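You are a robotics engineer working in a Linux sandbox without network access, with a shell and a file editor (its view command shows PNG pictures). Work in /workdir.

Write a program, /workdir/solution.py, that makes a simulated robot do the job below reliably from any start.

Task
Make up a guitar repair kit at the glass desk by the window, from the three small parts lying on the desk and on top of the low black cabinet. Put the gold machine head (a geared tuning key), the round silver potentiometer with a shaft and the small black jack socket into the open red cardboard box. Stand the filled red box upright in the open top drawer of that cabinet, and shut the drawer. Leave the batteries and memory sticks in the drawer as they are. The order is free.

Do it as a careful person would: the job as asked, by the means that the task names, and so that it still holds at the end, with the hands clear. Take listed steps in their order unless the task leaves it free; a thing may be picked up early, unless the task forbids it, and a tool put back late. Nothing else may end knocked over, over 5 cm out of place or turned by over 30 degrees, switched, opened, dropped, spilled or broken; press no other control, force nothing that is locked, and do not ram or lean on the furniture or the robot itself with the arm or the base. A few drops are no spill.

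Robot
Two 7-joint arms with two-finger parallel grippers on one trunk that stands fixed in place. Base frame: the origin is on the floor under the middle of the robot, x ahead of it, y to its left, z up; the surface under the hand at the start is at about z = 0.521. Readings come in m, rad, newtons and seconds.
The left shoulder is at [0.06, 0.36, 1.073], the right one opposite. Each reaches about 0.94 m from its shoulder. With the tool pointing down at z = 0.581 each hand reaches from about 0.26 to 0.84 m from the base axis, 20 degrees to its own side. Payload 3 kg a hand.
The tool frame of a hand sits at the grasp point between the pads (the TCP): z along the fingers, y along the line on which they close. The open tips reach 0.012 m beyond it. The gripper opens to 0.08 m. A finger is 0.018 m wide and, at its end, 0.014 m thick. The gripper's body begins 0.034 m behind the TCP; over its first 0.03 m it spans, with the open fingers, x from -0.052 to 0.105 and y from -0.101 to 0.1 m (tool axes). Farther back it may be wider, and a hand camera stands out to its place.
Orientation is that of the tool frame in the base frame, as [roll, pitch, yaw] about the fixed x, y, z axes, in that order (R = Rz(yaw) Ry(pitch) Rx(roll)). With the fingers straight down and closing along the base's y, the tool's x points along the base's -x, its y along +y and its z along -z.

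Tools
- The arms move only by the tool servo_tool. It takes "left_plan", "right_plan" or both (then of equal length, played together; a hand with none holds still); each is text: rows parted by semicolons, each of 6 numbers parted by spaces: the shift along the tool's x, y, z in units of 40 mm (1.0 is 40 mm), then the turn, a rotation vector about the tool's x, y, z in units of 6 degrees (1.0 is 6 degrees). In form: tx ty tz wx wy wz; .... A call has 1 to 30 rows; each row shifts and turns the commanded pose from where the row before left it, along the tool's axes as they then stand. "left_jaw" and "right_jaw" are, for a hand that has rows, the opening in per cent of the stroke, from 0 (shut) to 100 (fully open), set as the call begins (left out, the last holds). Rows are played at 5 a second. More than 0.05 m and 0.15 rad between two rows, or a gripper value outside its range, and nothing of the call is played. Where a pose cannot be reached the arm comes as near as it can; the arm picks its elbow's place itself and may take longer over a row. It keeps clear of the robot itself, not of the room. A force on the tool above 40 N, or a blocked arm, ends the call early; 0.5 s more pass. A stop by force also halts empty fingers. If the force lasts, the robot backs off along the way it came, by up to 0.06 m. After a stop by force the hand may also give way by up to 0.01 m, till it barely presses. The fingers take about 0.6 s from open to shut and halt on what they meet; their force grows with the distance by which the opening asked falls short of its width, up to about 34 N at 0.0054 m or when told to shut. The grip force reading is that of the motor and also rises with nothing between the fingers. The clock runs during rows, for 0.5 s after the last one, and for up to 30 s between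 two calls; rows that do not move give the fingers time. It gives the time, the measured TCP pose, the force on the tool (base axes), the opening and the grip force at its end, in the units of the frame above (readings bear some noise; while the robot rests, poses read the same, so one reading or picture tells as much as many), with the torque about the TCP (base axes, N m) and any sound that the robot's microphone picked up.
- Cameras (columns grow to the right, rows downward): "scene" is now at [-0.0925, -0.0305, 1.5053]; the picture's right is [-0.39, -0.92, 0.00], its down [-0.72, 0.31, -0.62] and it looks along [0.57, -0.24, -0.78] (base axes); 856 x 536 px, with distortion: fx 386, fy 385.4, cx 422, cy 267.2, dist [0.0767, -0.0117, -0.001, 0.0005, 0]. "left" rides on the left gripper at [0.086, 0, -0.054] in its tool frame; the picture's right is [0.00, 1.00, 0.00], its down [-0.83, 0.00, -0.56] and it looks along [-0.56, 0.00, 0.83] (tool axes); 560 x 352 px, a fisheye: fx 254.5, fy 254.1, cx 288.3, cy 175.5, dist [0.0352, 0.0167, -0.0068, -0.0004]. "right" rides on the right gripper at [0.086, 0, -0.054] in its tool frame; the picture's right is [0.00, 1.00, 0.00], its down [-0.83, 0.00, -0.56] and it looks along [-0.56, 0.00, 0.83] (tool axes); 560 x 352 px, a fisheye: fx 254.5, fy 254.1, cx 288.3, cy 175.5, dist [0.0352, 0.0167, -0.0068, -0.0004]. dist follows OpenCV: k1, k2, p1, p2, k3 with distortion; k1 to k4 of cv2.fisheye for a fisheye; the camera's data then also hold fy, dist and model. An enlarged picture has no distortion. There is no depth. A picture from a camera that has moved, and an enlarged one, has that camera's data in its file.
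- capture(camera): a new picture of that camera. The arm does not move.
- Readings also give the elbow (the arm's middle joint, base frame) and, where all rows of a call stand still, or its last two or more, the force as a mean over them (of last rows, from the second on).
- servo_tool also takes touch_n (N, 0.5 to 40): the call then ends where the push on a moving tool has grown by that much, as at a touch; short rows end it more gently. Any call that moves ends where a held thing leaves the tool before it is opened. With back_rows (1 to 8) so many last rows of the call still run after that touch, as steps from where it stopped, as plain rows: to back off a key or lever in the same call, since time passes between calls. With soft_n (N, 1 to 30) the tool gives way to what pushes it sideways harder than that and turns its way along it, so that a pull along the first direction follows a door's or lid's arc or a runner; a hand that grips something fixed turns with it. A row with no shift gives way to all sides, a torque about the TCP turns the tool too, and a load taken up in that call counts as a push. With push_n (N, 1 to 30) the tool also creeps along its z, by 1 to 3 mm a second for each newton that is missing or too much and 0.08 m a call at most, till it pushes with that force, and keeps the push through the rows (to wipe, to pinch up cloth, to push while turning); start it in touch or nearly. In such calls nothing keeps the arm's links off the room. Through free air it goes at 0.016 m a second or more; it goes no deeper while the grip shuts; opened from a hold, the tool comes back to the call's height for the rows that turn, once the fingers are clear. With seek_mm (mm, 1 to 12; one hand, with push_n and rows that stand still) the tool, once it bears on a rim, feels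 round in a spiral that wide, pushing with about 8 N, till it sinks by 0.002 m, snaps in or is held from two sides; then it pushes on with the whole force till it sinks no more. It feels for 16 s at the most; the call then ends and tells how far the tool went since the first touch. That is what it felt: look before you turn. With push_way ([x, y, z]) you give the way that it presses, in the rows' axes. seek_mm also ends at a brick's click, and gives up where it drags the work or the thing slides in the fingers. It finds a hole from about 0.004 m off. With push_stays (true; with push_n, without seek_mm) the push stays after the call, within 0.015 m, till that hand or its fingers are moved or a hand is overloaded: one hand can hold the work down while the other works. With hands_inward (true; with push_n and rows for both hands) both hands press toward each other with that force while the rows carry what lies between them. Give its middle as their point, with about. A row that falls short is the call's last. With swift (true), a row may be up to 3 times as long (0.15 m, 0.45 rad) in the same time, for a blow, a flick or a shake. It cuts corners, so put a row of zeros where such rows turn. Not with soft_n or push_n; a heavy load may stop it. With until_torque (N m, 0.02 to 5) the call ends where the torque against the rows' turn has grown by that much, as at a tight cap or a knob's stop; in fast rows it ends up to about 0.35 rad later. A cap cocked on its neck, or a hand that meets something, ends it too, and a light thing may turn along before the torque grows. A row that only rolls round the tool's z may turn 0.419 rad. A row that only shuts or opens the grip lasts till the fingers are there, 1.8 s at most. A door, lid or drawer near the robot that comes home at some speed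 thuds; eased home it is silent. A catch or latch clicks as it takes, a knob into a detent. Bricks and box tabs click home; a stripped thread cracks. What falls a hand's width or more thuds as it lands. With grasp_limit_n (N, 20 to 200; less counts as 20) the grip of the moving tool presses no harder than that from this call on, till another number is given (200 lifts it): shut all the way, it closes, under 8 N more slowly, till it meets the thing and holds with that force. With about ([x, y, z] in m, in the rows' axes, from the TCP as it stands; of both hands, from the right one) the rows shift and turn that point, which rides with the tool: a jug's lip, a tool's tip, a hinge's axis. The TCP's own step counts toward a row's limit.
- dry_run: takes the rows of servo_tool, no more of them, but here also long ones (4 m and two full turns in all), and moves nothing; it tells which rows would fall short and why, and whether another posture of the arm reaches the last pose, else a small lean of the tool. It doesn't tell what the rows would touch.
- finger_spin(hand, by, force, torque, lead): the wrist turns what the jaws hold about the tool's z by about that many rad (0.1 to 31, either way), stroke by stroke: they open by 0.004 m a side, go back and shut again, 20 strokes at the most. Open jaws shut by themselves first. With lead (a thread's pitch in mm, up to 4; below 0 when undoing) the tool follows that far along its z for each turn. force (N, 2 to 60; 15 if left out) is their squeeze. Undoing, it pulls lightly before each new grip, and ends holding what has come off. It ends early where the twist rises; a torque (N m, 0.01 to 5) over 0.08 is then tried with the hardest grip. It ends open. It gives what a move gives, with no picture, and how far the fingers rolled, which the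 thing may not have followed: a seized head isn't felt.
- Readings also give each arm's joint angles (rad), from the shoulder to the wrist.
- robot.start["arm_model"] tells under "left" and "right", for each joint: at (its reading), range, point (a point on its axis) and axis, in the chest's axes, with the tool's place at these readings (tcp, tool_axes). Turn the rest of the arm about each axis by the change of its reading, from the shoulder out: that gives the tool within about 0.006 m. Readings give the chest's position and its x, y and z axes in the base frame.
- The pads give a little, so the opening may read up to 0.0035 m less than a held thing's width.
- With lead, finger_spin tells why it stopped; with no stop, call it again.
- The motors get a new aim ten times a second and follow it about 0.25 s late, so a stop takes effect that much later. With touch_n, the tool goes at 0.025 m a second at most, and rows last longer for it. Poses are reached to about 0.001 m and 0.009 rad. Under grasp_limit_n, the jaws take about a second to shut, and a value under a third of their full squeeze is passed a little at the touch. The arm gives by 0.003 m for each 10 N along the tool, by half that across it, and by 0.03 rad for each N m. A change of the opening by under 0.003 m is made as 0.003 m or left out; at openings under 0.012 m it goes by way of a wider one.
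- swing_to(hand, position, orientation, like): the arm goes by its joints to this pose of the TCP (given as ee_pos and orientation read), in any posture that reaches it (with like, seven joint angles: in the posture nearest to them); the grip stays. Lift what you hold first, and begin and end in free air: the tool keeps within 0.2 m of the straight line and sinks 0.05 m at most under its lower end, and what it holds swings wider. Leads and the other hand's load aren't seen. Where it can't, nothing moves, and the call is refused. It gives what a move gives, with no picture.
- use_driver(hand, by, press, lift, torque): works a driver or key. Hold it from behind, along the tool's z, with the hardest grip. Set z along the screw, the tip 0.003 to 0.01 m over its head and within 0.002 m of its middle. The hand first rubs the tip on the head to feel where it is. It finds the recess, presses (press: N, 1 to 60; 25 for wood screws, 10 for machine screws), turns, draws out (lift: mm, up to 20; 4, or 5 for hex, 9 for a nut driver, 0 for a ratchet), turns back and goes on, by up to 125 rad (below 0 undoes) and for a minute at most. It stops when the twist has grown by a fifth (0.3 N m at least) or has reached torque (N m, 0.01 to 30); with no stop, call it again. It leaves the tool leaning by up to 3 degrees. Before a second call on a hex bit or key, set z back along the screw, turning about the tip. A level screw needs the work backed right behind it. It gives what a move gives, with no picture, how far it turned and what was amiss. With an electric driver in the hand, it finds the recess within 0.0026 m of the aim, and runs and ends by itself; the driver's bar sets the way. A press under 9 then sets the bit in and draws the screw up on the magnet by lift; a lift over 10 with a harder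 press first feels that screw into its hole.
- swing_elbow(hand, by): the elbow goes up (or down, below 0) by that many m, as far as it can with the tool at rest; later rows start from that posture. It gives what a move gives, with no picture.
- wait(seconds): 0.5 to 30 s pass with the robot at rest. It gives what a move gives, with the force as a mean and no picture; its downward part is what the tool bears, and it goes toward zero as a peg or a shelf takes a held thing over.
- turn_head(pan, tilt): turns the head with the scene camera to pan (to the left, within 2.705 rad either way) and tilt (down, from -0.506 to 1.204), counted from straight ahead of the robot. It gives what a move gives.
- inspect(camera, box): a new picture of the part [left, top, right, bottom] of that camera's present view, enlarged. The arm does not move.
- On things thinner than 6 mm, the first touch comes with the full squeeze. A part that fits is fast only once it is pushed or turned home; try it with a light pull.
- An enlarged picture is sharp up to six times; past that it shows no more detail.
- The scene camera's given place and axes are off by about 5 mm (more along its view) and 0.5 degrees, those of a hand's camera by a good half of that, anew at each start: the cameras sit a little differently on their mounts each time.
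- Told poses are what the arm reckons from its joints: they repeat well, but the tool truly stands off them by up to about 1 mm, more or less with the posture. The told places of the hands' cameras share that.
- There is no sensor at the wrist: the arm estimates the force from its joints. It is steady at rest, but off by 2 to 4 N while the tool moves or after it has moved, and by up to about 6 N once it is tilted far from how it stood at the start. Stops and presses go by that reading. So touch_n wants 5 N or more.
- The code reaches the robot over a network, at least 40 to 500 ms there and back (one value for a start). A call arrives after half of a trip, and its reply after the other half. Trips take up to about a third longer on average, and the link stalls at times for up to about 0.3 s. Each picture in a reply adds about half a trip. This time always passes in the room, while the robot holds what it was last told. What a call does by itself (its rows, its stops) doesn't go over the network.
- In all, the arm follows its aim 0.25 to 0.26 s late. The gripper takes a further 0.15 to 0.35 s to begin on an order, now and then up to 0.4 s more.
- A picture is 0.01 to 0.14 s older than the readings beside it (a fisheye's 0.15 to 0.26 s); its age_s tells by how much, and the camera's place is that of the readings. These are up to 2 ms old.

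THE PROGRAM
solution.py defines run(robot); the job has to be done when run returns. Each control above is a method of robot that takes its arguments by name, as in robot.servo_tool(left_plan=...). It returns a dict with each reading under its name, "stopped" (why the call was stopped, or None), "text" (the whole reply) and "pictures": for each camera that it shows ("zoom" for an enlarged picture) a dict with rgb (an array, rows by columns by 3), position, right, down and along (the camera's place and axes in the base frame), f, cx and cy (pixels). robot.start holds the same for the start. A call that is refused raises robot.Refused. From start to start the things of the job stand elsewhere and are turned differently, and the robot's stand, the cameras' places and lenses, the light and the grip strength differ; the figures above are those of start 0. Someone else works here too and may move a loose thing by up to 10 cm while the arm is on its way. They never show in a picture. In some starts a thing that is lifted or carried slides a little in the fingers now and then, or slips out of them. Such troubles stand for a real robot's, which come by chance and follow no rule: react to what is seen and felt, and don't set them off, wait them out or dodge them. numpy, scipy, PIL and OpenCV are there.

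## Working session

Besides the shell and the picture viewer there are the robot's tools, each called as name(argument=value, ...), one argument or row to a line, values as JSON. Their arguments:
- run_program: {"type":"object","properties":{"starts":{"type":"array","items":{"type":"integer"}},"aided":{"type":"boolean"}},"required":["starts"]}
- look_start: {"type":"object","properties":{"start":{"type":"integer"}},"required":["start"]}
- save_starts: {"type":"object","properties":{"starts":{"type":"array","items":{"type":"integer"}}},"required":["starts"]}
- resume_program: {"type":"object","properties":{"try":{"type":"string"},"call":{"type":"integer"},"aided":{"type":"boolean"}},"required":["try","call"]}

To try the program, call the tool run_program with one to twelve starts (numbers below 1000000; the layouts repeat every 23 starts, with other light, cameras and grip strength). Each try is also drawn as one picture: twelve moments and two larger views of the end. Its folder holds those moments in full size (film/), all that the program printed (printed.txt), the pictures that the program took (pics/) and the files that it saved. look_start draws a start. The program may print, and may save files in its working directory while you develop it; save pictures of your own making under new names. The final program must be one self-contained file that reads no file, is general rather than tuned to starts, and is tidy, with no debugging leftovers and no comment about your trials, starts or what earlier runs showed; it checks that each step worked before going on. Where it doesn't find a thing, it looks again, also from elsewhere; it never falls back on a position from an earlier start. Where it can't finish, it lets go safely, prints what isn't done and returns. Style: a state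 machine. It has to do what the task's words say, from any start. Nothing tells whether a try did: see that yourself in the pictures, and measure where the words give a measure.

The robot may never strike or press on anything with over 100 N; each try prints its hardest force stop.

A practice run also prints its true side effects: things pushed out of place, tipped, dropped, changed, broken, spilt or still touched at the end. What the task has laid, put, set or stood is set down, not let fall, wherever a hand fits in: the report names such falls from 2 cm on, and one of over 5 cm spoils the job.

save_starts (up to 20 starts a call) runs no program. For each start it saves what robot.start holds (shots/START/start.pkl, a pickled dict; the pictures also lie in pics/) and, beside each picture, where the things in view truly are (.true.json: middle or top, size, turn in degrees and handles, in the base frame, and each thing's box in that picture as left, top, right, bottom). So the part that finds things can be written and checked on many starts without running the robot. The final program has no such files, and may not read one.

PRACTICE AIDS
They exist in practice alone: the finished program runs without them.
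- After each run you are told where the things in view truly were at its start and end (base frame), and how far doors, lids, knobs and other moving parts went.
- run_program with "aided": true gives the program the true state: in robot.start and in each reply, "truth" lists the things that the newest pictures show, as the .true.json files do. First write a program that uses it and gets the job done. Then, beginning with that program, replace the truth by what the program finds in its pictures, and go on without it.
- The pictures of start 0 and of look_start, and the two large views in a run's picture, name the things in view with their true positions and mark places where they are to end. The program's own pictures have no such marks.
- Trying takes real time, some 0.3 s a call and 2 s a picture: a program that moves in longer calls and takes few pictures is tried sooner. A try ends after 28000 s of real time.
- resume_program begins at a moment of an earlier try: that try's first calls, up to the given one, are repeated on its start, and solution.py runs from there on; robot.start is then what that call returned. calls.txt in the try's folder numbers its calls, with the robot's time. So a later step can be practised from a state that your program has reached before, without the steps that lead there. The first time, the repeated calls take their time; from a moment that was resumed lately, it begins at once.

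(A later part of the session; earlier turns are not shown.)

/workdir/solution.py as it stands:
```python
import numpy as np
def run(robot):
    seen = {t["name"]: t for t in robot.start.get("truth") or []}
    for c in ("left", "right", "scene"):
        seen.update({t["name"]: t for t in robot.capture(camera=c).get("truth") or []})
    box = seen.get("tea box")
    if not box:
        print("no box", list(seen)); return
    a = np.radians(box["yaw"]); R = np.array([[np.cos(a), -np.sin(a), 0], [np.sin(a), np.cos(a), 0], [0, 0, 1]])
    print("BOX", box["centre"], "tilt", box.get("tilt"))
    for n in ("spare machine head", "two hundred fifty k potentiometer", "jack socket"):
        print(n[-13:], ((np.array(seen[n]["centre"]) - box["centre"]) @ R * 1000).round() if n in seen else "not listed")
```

resume_program(
  try="057_start194",
  call=115,
  aided=true,
)

```text
start 194: the program ran to its end; ended at 237 s after 3 calls; force stops 0; side effects: none; picture: runs/066_start194/film.png
truly, at the start (base frame, m): spare machine head middle [0.847, -0.519, 0.708], turned -43.0 degrees; tea box middle [0.737, 0.014, 0.789], turned 50.0 degrees; two hundred fifty k potentiometer middle [0.667, 0.181, 0.765], turned -70.0 degrees; jack socket middle [0.812, 0.277, 0.758], turned 74.0 degrees; vcab top [0.579, -0.388, 0.521], turned -90.0 degrees; vase cabinet top drawer middle [0.52, -0.388, 0.563], slid to 0.3 (shut 0.0, open 0.328); printer power button middle [0.697, -0.78, 1.055], slid to -0.0 (shut 0.0, open 0.002)
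truly, at the end (base frame, m): spare machine head middle [0.525, -0.384, 0.554], turned 77.0 degrees; tea box middle [0.517, -0.39, 0.56], turned 0.0 degrees; vase cabinet top drawer middle [0.52, -0.388, 0.563], slid to 0.3 (shut 0.0, open 0.328); vase cabinet lock middle [0.36, -0.523, 0.555], turned to 0.0 degrees (shut 0.0, open 90.0); memory stick middle [0.732, -0.368, 0.525], turned -92.0 degrees; memory stick middle [0.733, -0.344, 0.525], turned -91.0 degrees; memory stick middle [0.73, -0.32, 0.525], turned -92.0 degrees; nine volt battery middle [0.75, -0.442, 0.543], turned -82.0 degrees; memory stick middle [0.731, -0.296, 0.525], turned -89.0 degrees; nine volt battery middle [0.749, -0.476, 0.543], turned -89.0 degrees; vase cabinet middle drawer middle [0.817, -0.388, 0.368], slid to 0.0 (shut 0.0, open 0.328); computer mouse middle [0.305, 0.775, 0.675], turned 20.0 degrees
truly, parts that move: vase cabinet top drawer slides from 0 (shut) to 328 (open) mm: 300 at the start, 300 to 300 on the way, 300 at the end; printer power button slides from 0 (shut) to 2 (open) mm: -0 at the start, -0 to -0 on the way, -0 at the end; desk lamp arm turns from -25 (shut) to 20 (open) degrees: -0 at the start, -0 to -0 on the way, -0 at the end; inner tower top drawer slides from 0 (shut) to 296 (open) mm: 0 at the start, 0 to 0 on the way, 0 at the end; desk lamp switch turns from -7 (shut) to 7 (open) degrees: 7 at the start, 7 to 7 on the way, 7 at the end; outer tower top drawer slides from 0 (shut) to 296 (open) mm: 0 at the start, 0 to 0 on the way, 0 at the end; printer copy button slides from 0 (shut) to 2 (open) mm: -0 at the start, -0 to -0 on the way, -0 at the end; printer paper cassette slides from 0 (shut) to 268 (open) mm: 0 at the start, 0 to 0 on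 the way, 0 at the end
BOX [0.517, -0.39, 0.56] tilt 0
 machine head [ 8.  6. -6.]
potentiometer [-23.   0. -21.]
jack socket [ 18.   0. -28.]
```

resume_program(
  try="057_start195",
  call=137,
  aided=true,
)

```text
start 195: the program ran to its end; ended at 272 s after 3 calls; force stops 0; side effects: none; picture: runs/067_start195/film.png
truly, at the start (base frame, m): spare machine head middle [0.923, -0.496, 0.708], turned 20.0 degrees; tea box middle [0.82, 0.151, 0.789], turned 44.0 degrees; two hundred fifty k potentiometer middle [0.709, 0.346, 0.765], turned -24.0 degrees; jack socket middle [0.891, 0.271, 0.758], turned 87.0 degrees; vcab top [0.679, -0.388, 0.521], turned -90.0 degrees; vase cabinet top drawer middle [0.62, -0.388, 0.563], slid to 0.3 (shut 0.0, open 0.328); desk lamp arm middle [1.013, 0.139, 1.136], turned to -0.0 degrees (shut -25.0, open 20.0)
truly, at the end (base frame, m): spare machine head middle [0.628, -0.366, 0.542], turned 90.0 degrees; tea box middle [0.611, -0.386, 0.56], turned 0.0 degrees; vcab top [0.679, -0.388, 0.521], turned -90.0 degrees; vase cabinet top drawer middle [0.62, -0.388, 0.563], slid to 0.3 (shut 0.0, open 0.328); vase cabinet lock middle [0.46, -0.523, 0.555], turned to 0.0 degrees (shut 0.0, open 90.0); memory stick middle [0.832, -0.368, 0.525], turned -92.0 degrees; memory stick middle [0.833, -0.344, 0.525], turned -91.0 degrees; memory stick middle [0.83, -0.32, 0.525], turned -92.0 degrees; memory stick middle [0.831, -0.296, 0.525], turned -89.0 degrees; vase cabinet middle drawer middle [0.917, -0.388, 0.368], slid to 0.0 (shut 0.0, open 0.328)
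truly, parts that move: vase cabinet top drawer slides from 0 (shut) to 328 (open) mm: 300 at the start, 300 to 300 on the way, 300 at the end; desk lamp arm turns from -25 (shut) to 20 (open) degrees: -0 at the start, -0 to -0 on the way, -0 at the end; desk lamp switch turns from -7 (shut) to 7 (open) degrees: 7 at the start, 7 to 7 on the way, 7 at the end; outer tower top drawer slides from 0 (shut) to 296 (open) mm: 0 at the start, 0 to 0 on the way, 0 at the end; inner tower top drawer slides from 0 (shut) to 296 (open) mm: 0 at the start, 0 to 0 on the way, 0 at the end; laminator heat knob turns from 0 (shut) to 270 (open) degrees: 0 at the start, 0 to 0 on the way, 0 at the end; printer paper cassette slides from 0 (shut) to 268 (open) mm: 0 at the start, 0 to 0 on the way, 0 at the end; vase cabinet middle drawer slides from 0 (shut) to 328 (open) mm: 0 at the start, 0 to 0 on the way, 0 at the end
BOX [0.611, -0.386, 0.56] tilt 0
 machine head [ 17.  20. -18.]
potentiometer [ 27.  -3. -21.]
jack socket [-11.  -5. -28.]
```

resume_program(
  try="057_start193",
  call=183,
  aided=true,
)

```text
start 193: the program ran to its end; ended at 364 s after 3 calls; force stops 0; side effects: none; picture: runs/068_start193/film.png
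truly, at the start (base frame, m): spare machine head middle [0.899, -0.235, 0.708], turned 154.0 degrees; tea box middle [0.736, 0.182, 0.789], turned -140.0 degrees; two hundred fifty k potentiometer middle [0.62, 0.257, 0.765], turned -162.0 degrees; jack socket middle [0.854, 0.29, 0.758], turned -75.0 degrees; vcab top [0.579, -0.388, 0.521], turned -90.0 degrees; vase cabinet top drawer middle [0.52, -0.388, 0.563], slid to 0.3 (shut 0.0, open 0.328); desk lamp arm middle [0.913, 0.139, 1.136], turned to -0.0 degrees (shut -25.0, open 20.0)
truly, at the end (base frame, m): spare machine head middle [0.512, -0.403, 0.542], turned 74.0 degrees; tea box middle [0.516, -0.388, 0.56], turned 0.0 degrees; vase cabinet top drawer middle [0.52, -0.388, 0.563], slid to 0.3 (shut 0.0, open 0.328); vase cabinet lock middle [0.36, -0.523, 0.555], turned to 0.0 degrees (shut 0.0, open 90.0); memory stick middle [0.731, -0.368, 0.525], turned -92.0 degrees; memory stick middle [0.733, -0.344, 0.525], turned -91.0 degrees; memory stick middle [0.73, -0.32, 0.525], turned -92.0 degrees; nine volt battery middle [0.75, -0.442, 0.543], turned -82.0 degrees; nine volt battery middle [0.749, -0.476, 0.543], turned -89.0 degrees; memory stick middle [0.73, -0.296, 0.525], turned -89.0 degrees; vase cabinet middle drawer middle [0.817, -0.388, 0.368], slid to 0.0 (shut 0.0, open 0.328); computer mouse middle [0.305, 0.775, 0.675], turned 20.0 degrees
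truly, parts that move: vase cabinet top drawer slides from 0 (shut) to 328 (open) mm: 300 at the start, 300 to 300 on the way, 300 at the end; desk lamp arm turns from -25 (shut) to 20 (open) degrees: -0 at the start, -0 to -0 on the way, -0 at the end; vase cabinet lock turns from 0 (shut) to 90 (open) degrees: 0 at the start, 0 to 0 on the way, 0 at the end; vase cabinet middle drawer slides from 0 (shut) to 328 (open) mm: 0 at the start, 0 to 0 on the way, 0 at the end
BOX [0.516, -0.388, 0.56] tilt 0
 machine head [ -4. -15. -18.]
potentiometer not listed
jack socket not listed
```

resume_program(
  try="057_start184",
  call=104,
  aided=true,
)

```text
start 184: the program ran to its end; ended at 204 s after 3 calls; force stops 0; side effects: none; picture: runs/069_start184/film.png
truly, at the start (base frame, m): spare machine head middle [0.767, -0.546, 0.708], turned 86.0 degrees; tea box middle [0.699, -0.05, 0.789], turned -157.0 degrees; two hundred fifty k potentiometer middle [0.62, 0.28, 0.765], turned 68.0 degrees; jack socket middle [0.756, 0.09, 0.758], turned -72.0 degrees; vcab top [0.579, -0.488, 0.521], turned -90.0 degrees; vase cabinet top drawer middle [0.52, -0.488, 0.563], slid to 0.3 (shut 0.0, open 0.328); desk lamp arm middle [0.913, 0.039, 1.136], turned to -0.0 degrees (shut -25.0, open 20.0); desk lamp switch middle [0.871, -0.086, 0.791], turned to 7.0 degrees (shut -7.0, open 7.0); desk lamp middle [0.913, -0.086, 0.933], turned 0.0 degrees
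truly, at the end (base frame, m): spare machine head middle [0.525, -0.486, 0.558], turned 84.0 degrees; tea box middle [0.509, -0.481, 0.56], turned 179.0 degrees; vase cabinet top drawer middle [0.52, -0.488, 0.563], slid to 0.3 (shut 0.0, open 0.328); memory stick middle [0.731, -0.468, 0.525], turned -92.0 degrees; memory stick middle [0.732, -0.444, 0.525], turned -91.0 degrees; memory stick middle [0.73, -0.42, 0.525], turned -92.0 degrees; memory stick middle [0.73, -0.396, 0.525], turned -89.0 degrees; nine volt battery middle [0.75, -0.542, 0.543], turned -82.0 degrees; nine volt battery middle [0.749, -0.576, 0.543], turned -89.0 degrees; vase cabinet middle drawer middle [0.817, -0.488, 0.368], slid to 0.0 (shut 0.0, open 0.328); computer mouse middle [0.305, 0.675, 0.675], turned 20.0 degrees
truly, parts that move: vase cabinet top drawer slides from 0 (shut) to 328 (open) mm: 300 at the start, 300 to 300 on the way, 300 at the end; desk lamp arm turns from -25 (shut) to 20 (open) degrees: -0 at the start, -0 to -0 on the way, -0 at the end; desk lamp switch turns from -7 (shut) to 7 (open) degrees: 7 at the start, 7 to 7 on the way, 7 at the end; inner tower top drawer slides from 0 (shut) to 296 (open) mm: 0 at the start, 0 to 0 on the way, 0 at the end; outer tower top drawer slides from 0 (shut) to 296 (open) mm: 0 at the start, 0 to 0 on the way, 0 at the end; printer power button slides from 0 (shut) to 2 (open) mm: -0 at the start, -0 to -0 on the way, -0 at the end; vase cabinet middle drawer slides from 0 (shut) to 328 (open) mm: 0 at the start, 0 to 0 on the way, 0 at the end; laminator heat knob turns from 0 (shut) to 270 (open) degrees: 0 at the start, 0 to 0 on the way, 0 at the end
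BOX [0.509, -0.481, 0.56] tilt 0
 machine head [-16.   5.  -2.]
potentiometer [ 18.   3. -21.]
jack socket [-10.   1. -28.]
```

resume_program(
  try="057_start185",
  call=152,
  aided=true,
)

```text
start 185: the program ran to its end; ended at 290 s after 3 calls; force stops 0; side effects: none; picture: runs/070_start185/film.png
truly, at the start (base frame, m): spare machine head middle [0.772, -0.51, 0.708], turned -148.0 degrees; tea box middle [0.748, 0.092, 0.789], turned -52.0 degrees; two hundred fifty k potentiometer middle [0.706, 0.266, 0.765], turned 41.0 degrees; jack socket middle [0.666, 0.321, 0.758], turned 126.0 degrees; vcab top [0.579, -0.388, 0.521], turned -90.0 degrees; vase cabinet top drawer middle [0.52, -0.388, 0.563], slid to 0.3 (shut 0.0, open 0.328); desk lamp arm middle [0.913, 0.139, 1.136], turned to -0.0 degrees (shut -25.0, open 20.0); desk lamp switch middle [0.871, 0.014, 0.791], turned to 7.0 degrees (shut -7.0, open 7.0)
truly, at the end (base frame, m): spare machine head middle [0.523, -0.392, 0.558], turned 76.0 degrees; tea box middle [0.514, -0.39, 0.56], turned -179.0 degrees; vase cabinet top drawer middle [0.52, -0.388, 0.563], slid to 0.3 (shut 0.0, open 0.328); vase cabinet lock middle [0.36, -0.523, 0.555], turned to 0.0 degrees (shut 0.0, open 90.0); memory stick middle [0.731, -0.368, 0.525], turned -92.0 degrees; memory stick middle [0.732, -0.344, 0.525], turned -91.0 degrees; memory stick middle [0.73, -0.32, 0.525], turned -92.0 degrees; nine volt battery middle [0.75, -0.442, 0.543], turned -82.0 degrees; memory stick middle [0.73, -0.296, 0.525], turned -89.0 degrees; nine volt battery middle [0.749, -0.476, 0.543], turned -89.0 degrees; vase cabinet middle drawer middle [0.817, -0.388, 0.368], slid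 to 0.0 (shut 0.0, open 0.328); computer mouse middle [0.305, 0.775, 0.675], turned 20.0 degrees
truly, parts that move: vase cabinet top drawer slides from 0 (shut) to 328 (open) mm: 300 at the start, 300 to 300 on the way, 300 at the end; desk lamp arm turns from -25 (shut) to 20 (open) degrees: -0 at the start, -0 to -0 on the way, -0 at the end; desk lamp switch turns from -7 (shut) to 7 (open) degrees: 7 at the start, 7 to 7 on the way, 7 at the end; printer power button slides from 0 (shut) to 2 (open) mm: -0 at the start, -0 to -0 on the way, -0 at the end; inner tower top drawer slides from 0 (shut) to 296 (open) mm: 0 at the start, 0 to 0 on the way, 0 at the end; outer tower top drawer slides from 0 (shut) to 296 (open) mm: 0 at the start, 0 to 0 on the way, 0 at the end; vase cabinet lock turns from 0 (shut) to 90 (open) degrees: -0 at the start, -0 to -0 on the way, 0 at the end; laminator heat knob turns from 0 (shut) to 270 (open) degrees: 0 at the start, 0 to 0 on the way, 0 at the end
BOX [0.514, -0.39, 0.56] tilt 0
 machine head [-9.  2. -2.]
potentiometer [-17.  -3. -21.]
jack socket [ 13.  -0. -28.]
```

```bash
cd /workdir; cp dev/final_v4.py solution.py; for s in $(seq 184 195); do cmp solution.py runs/057_start$s/solution.py || echo diff $s; done; echo identical-check-done; python -m py_compile solution.py && echo compiles; grep -n -i -E "truth|open\(|pickle|imwrite|imread|np\.(save|load)|debug|todo|earlier|trial|start [0-9]" solution.py; grep -n "print(" solution.py; sed -n 1,30p solution.py
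```

```text
identical-check-done
compiles
665:        trials = shifted(line[:, None], (heights - line[:, 2, 3:])[..., None] * UP)
666:        room = np.minimum(clearance(carried(trials, in_hand), obstacles), CARRY_GAP - 0.002)
1144:    """Ways of standing the box at the goals when it sits in the hand like this; earlier goals are preferred."""
1250:                print(f"{state.__name__}: {trouble}")
1269:            print("The desk and the cabinet were not found.")
1288:                    print(f"The {thing.name} is seen nowhere outside the box, and is taken to be in it.")
1295:            print(f"The {thing.name} was not found.")
1515:            print(f"finish: {trouble}")
1519:        print("Not done: " + "; ".join(undone) + "." if undone else "The kit is in the drawer and the drawer is shut.")
1896:            print(f"put_back: {trouble}")
"""Make up a guitar repair kit: three small parts into the red box, the box into the drawer, the drawer shut.

The furniture, the box and the parts are found by matching edge models of them to the pictures. Grips and
ways are planned with the arms' own model and kept clear of the room. A state machine runs the job, checks
every step, and looks again whenever something has moved, slipped or was not found.
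"""
import copy
import math
from collections import namedtuple
from dataclasses import dataclass, replace
from functools import cached_property
from operator import attrgetter

import cv2
import numpy as np
from scipy import ndimage
from scipy.sparse.csgraph import dijkstra
from scipy.spatial import ConvexHull
from scipy.spatial.transform import Rotation

# ---------------------------------------------------------------- geometry

UP = np.array([0.0, 0.0, 1.0])


def unit(v):
    v = np.asarray(v, float)
    return v / np.maximum(np.linalg.norm(v, axis=-1, keepdims=True), 1e-12)
```

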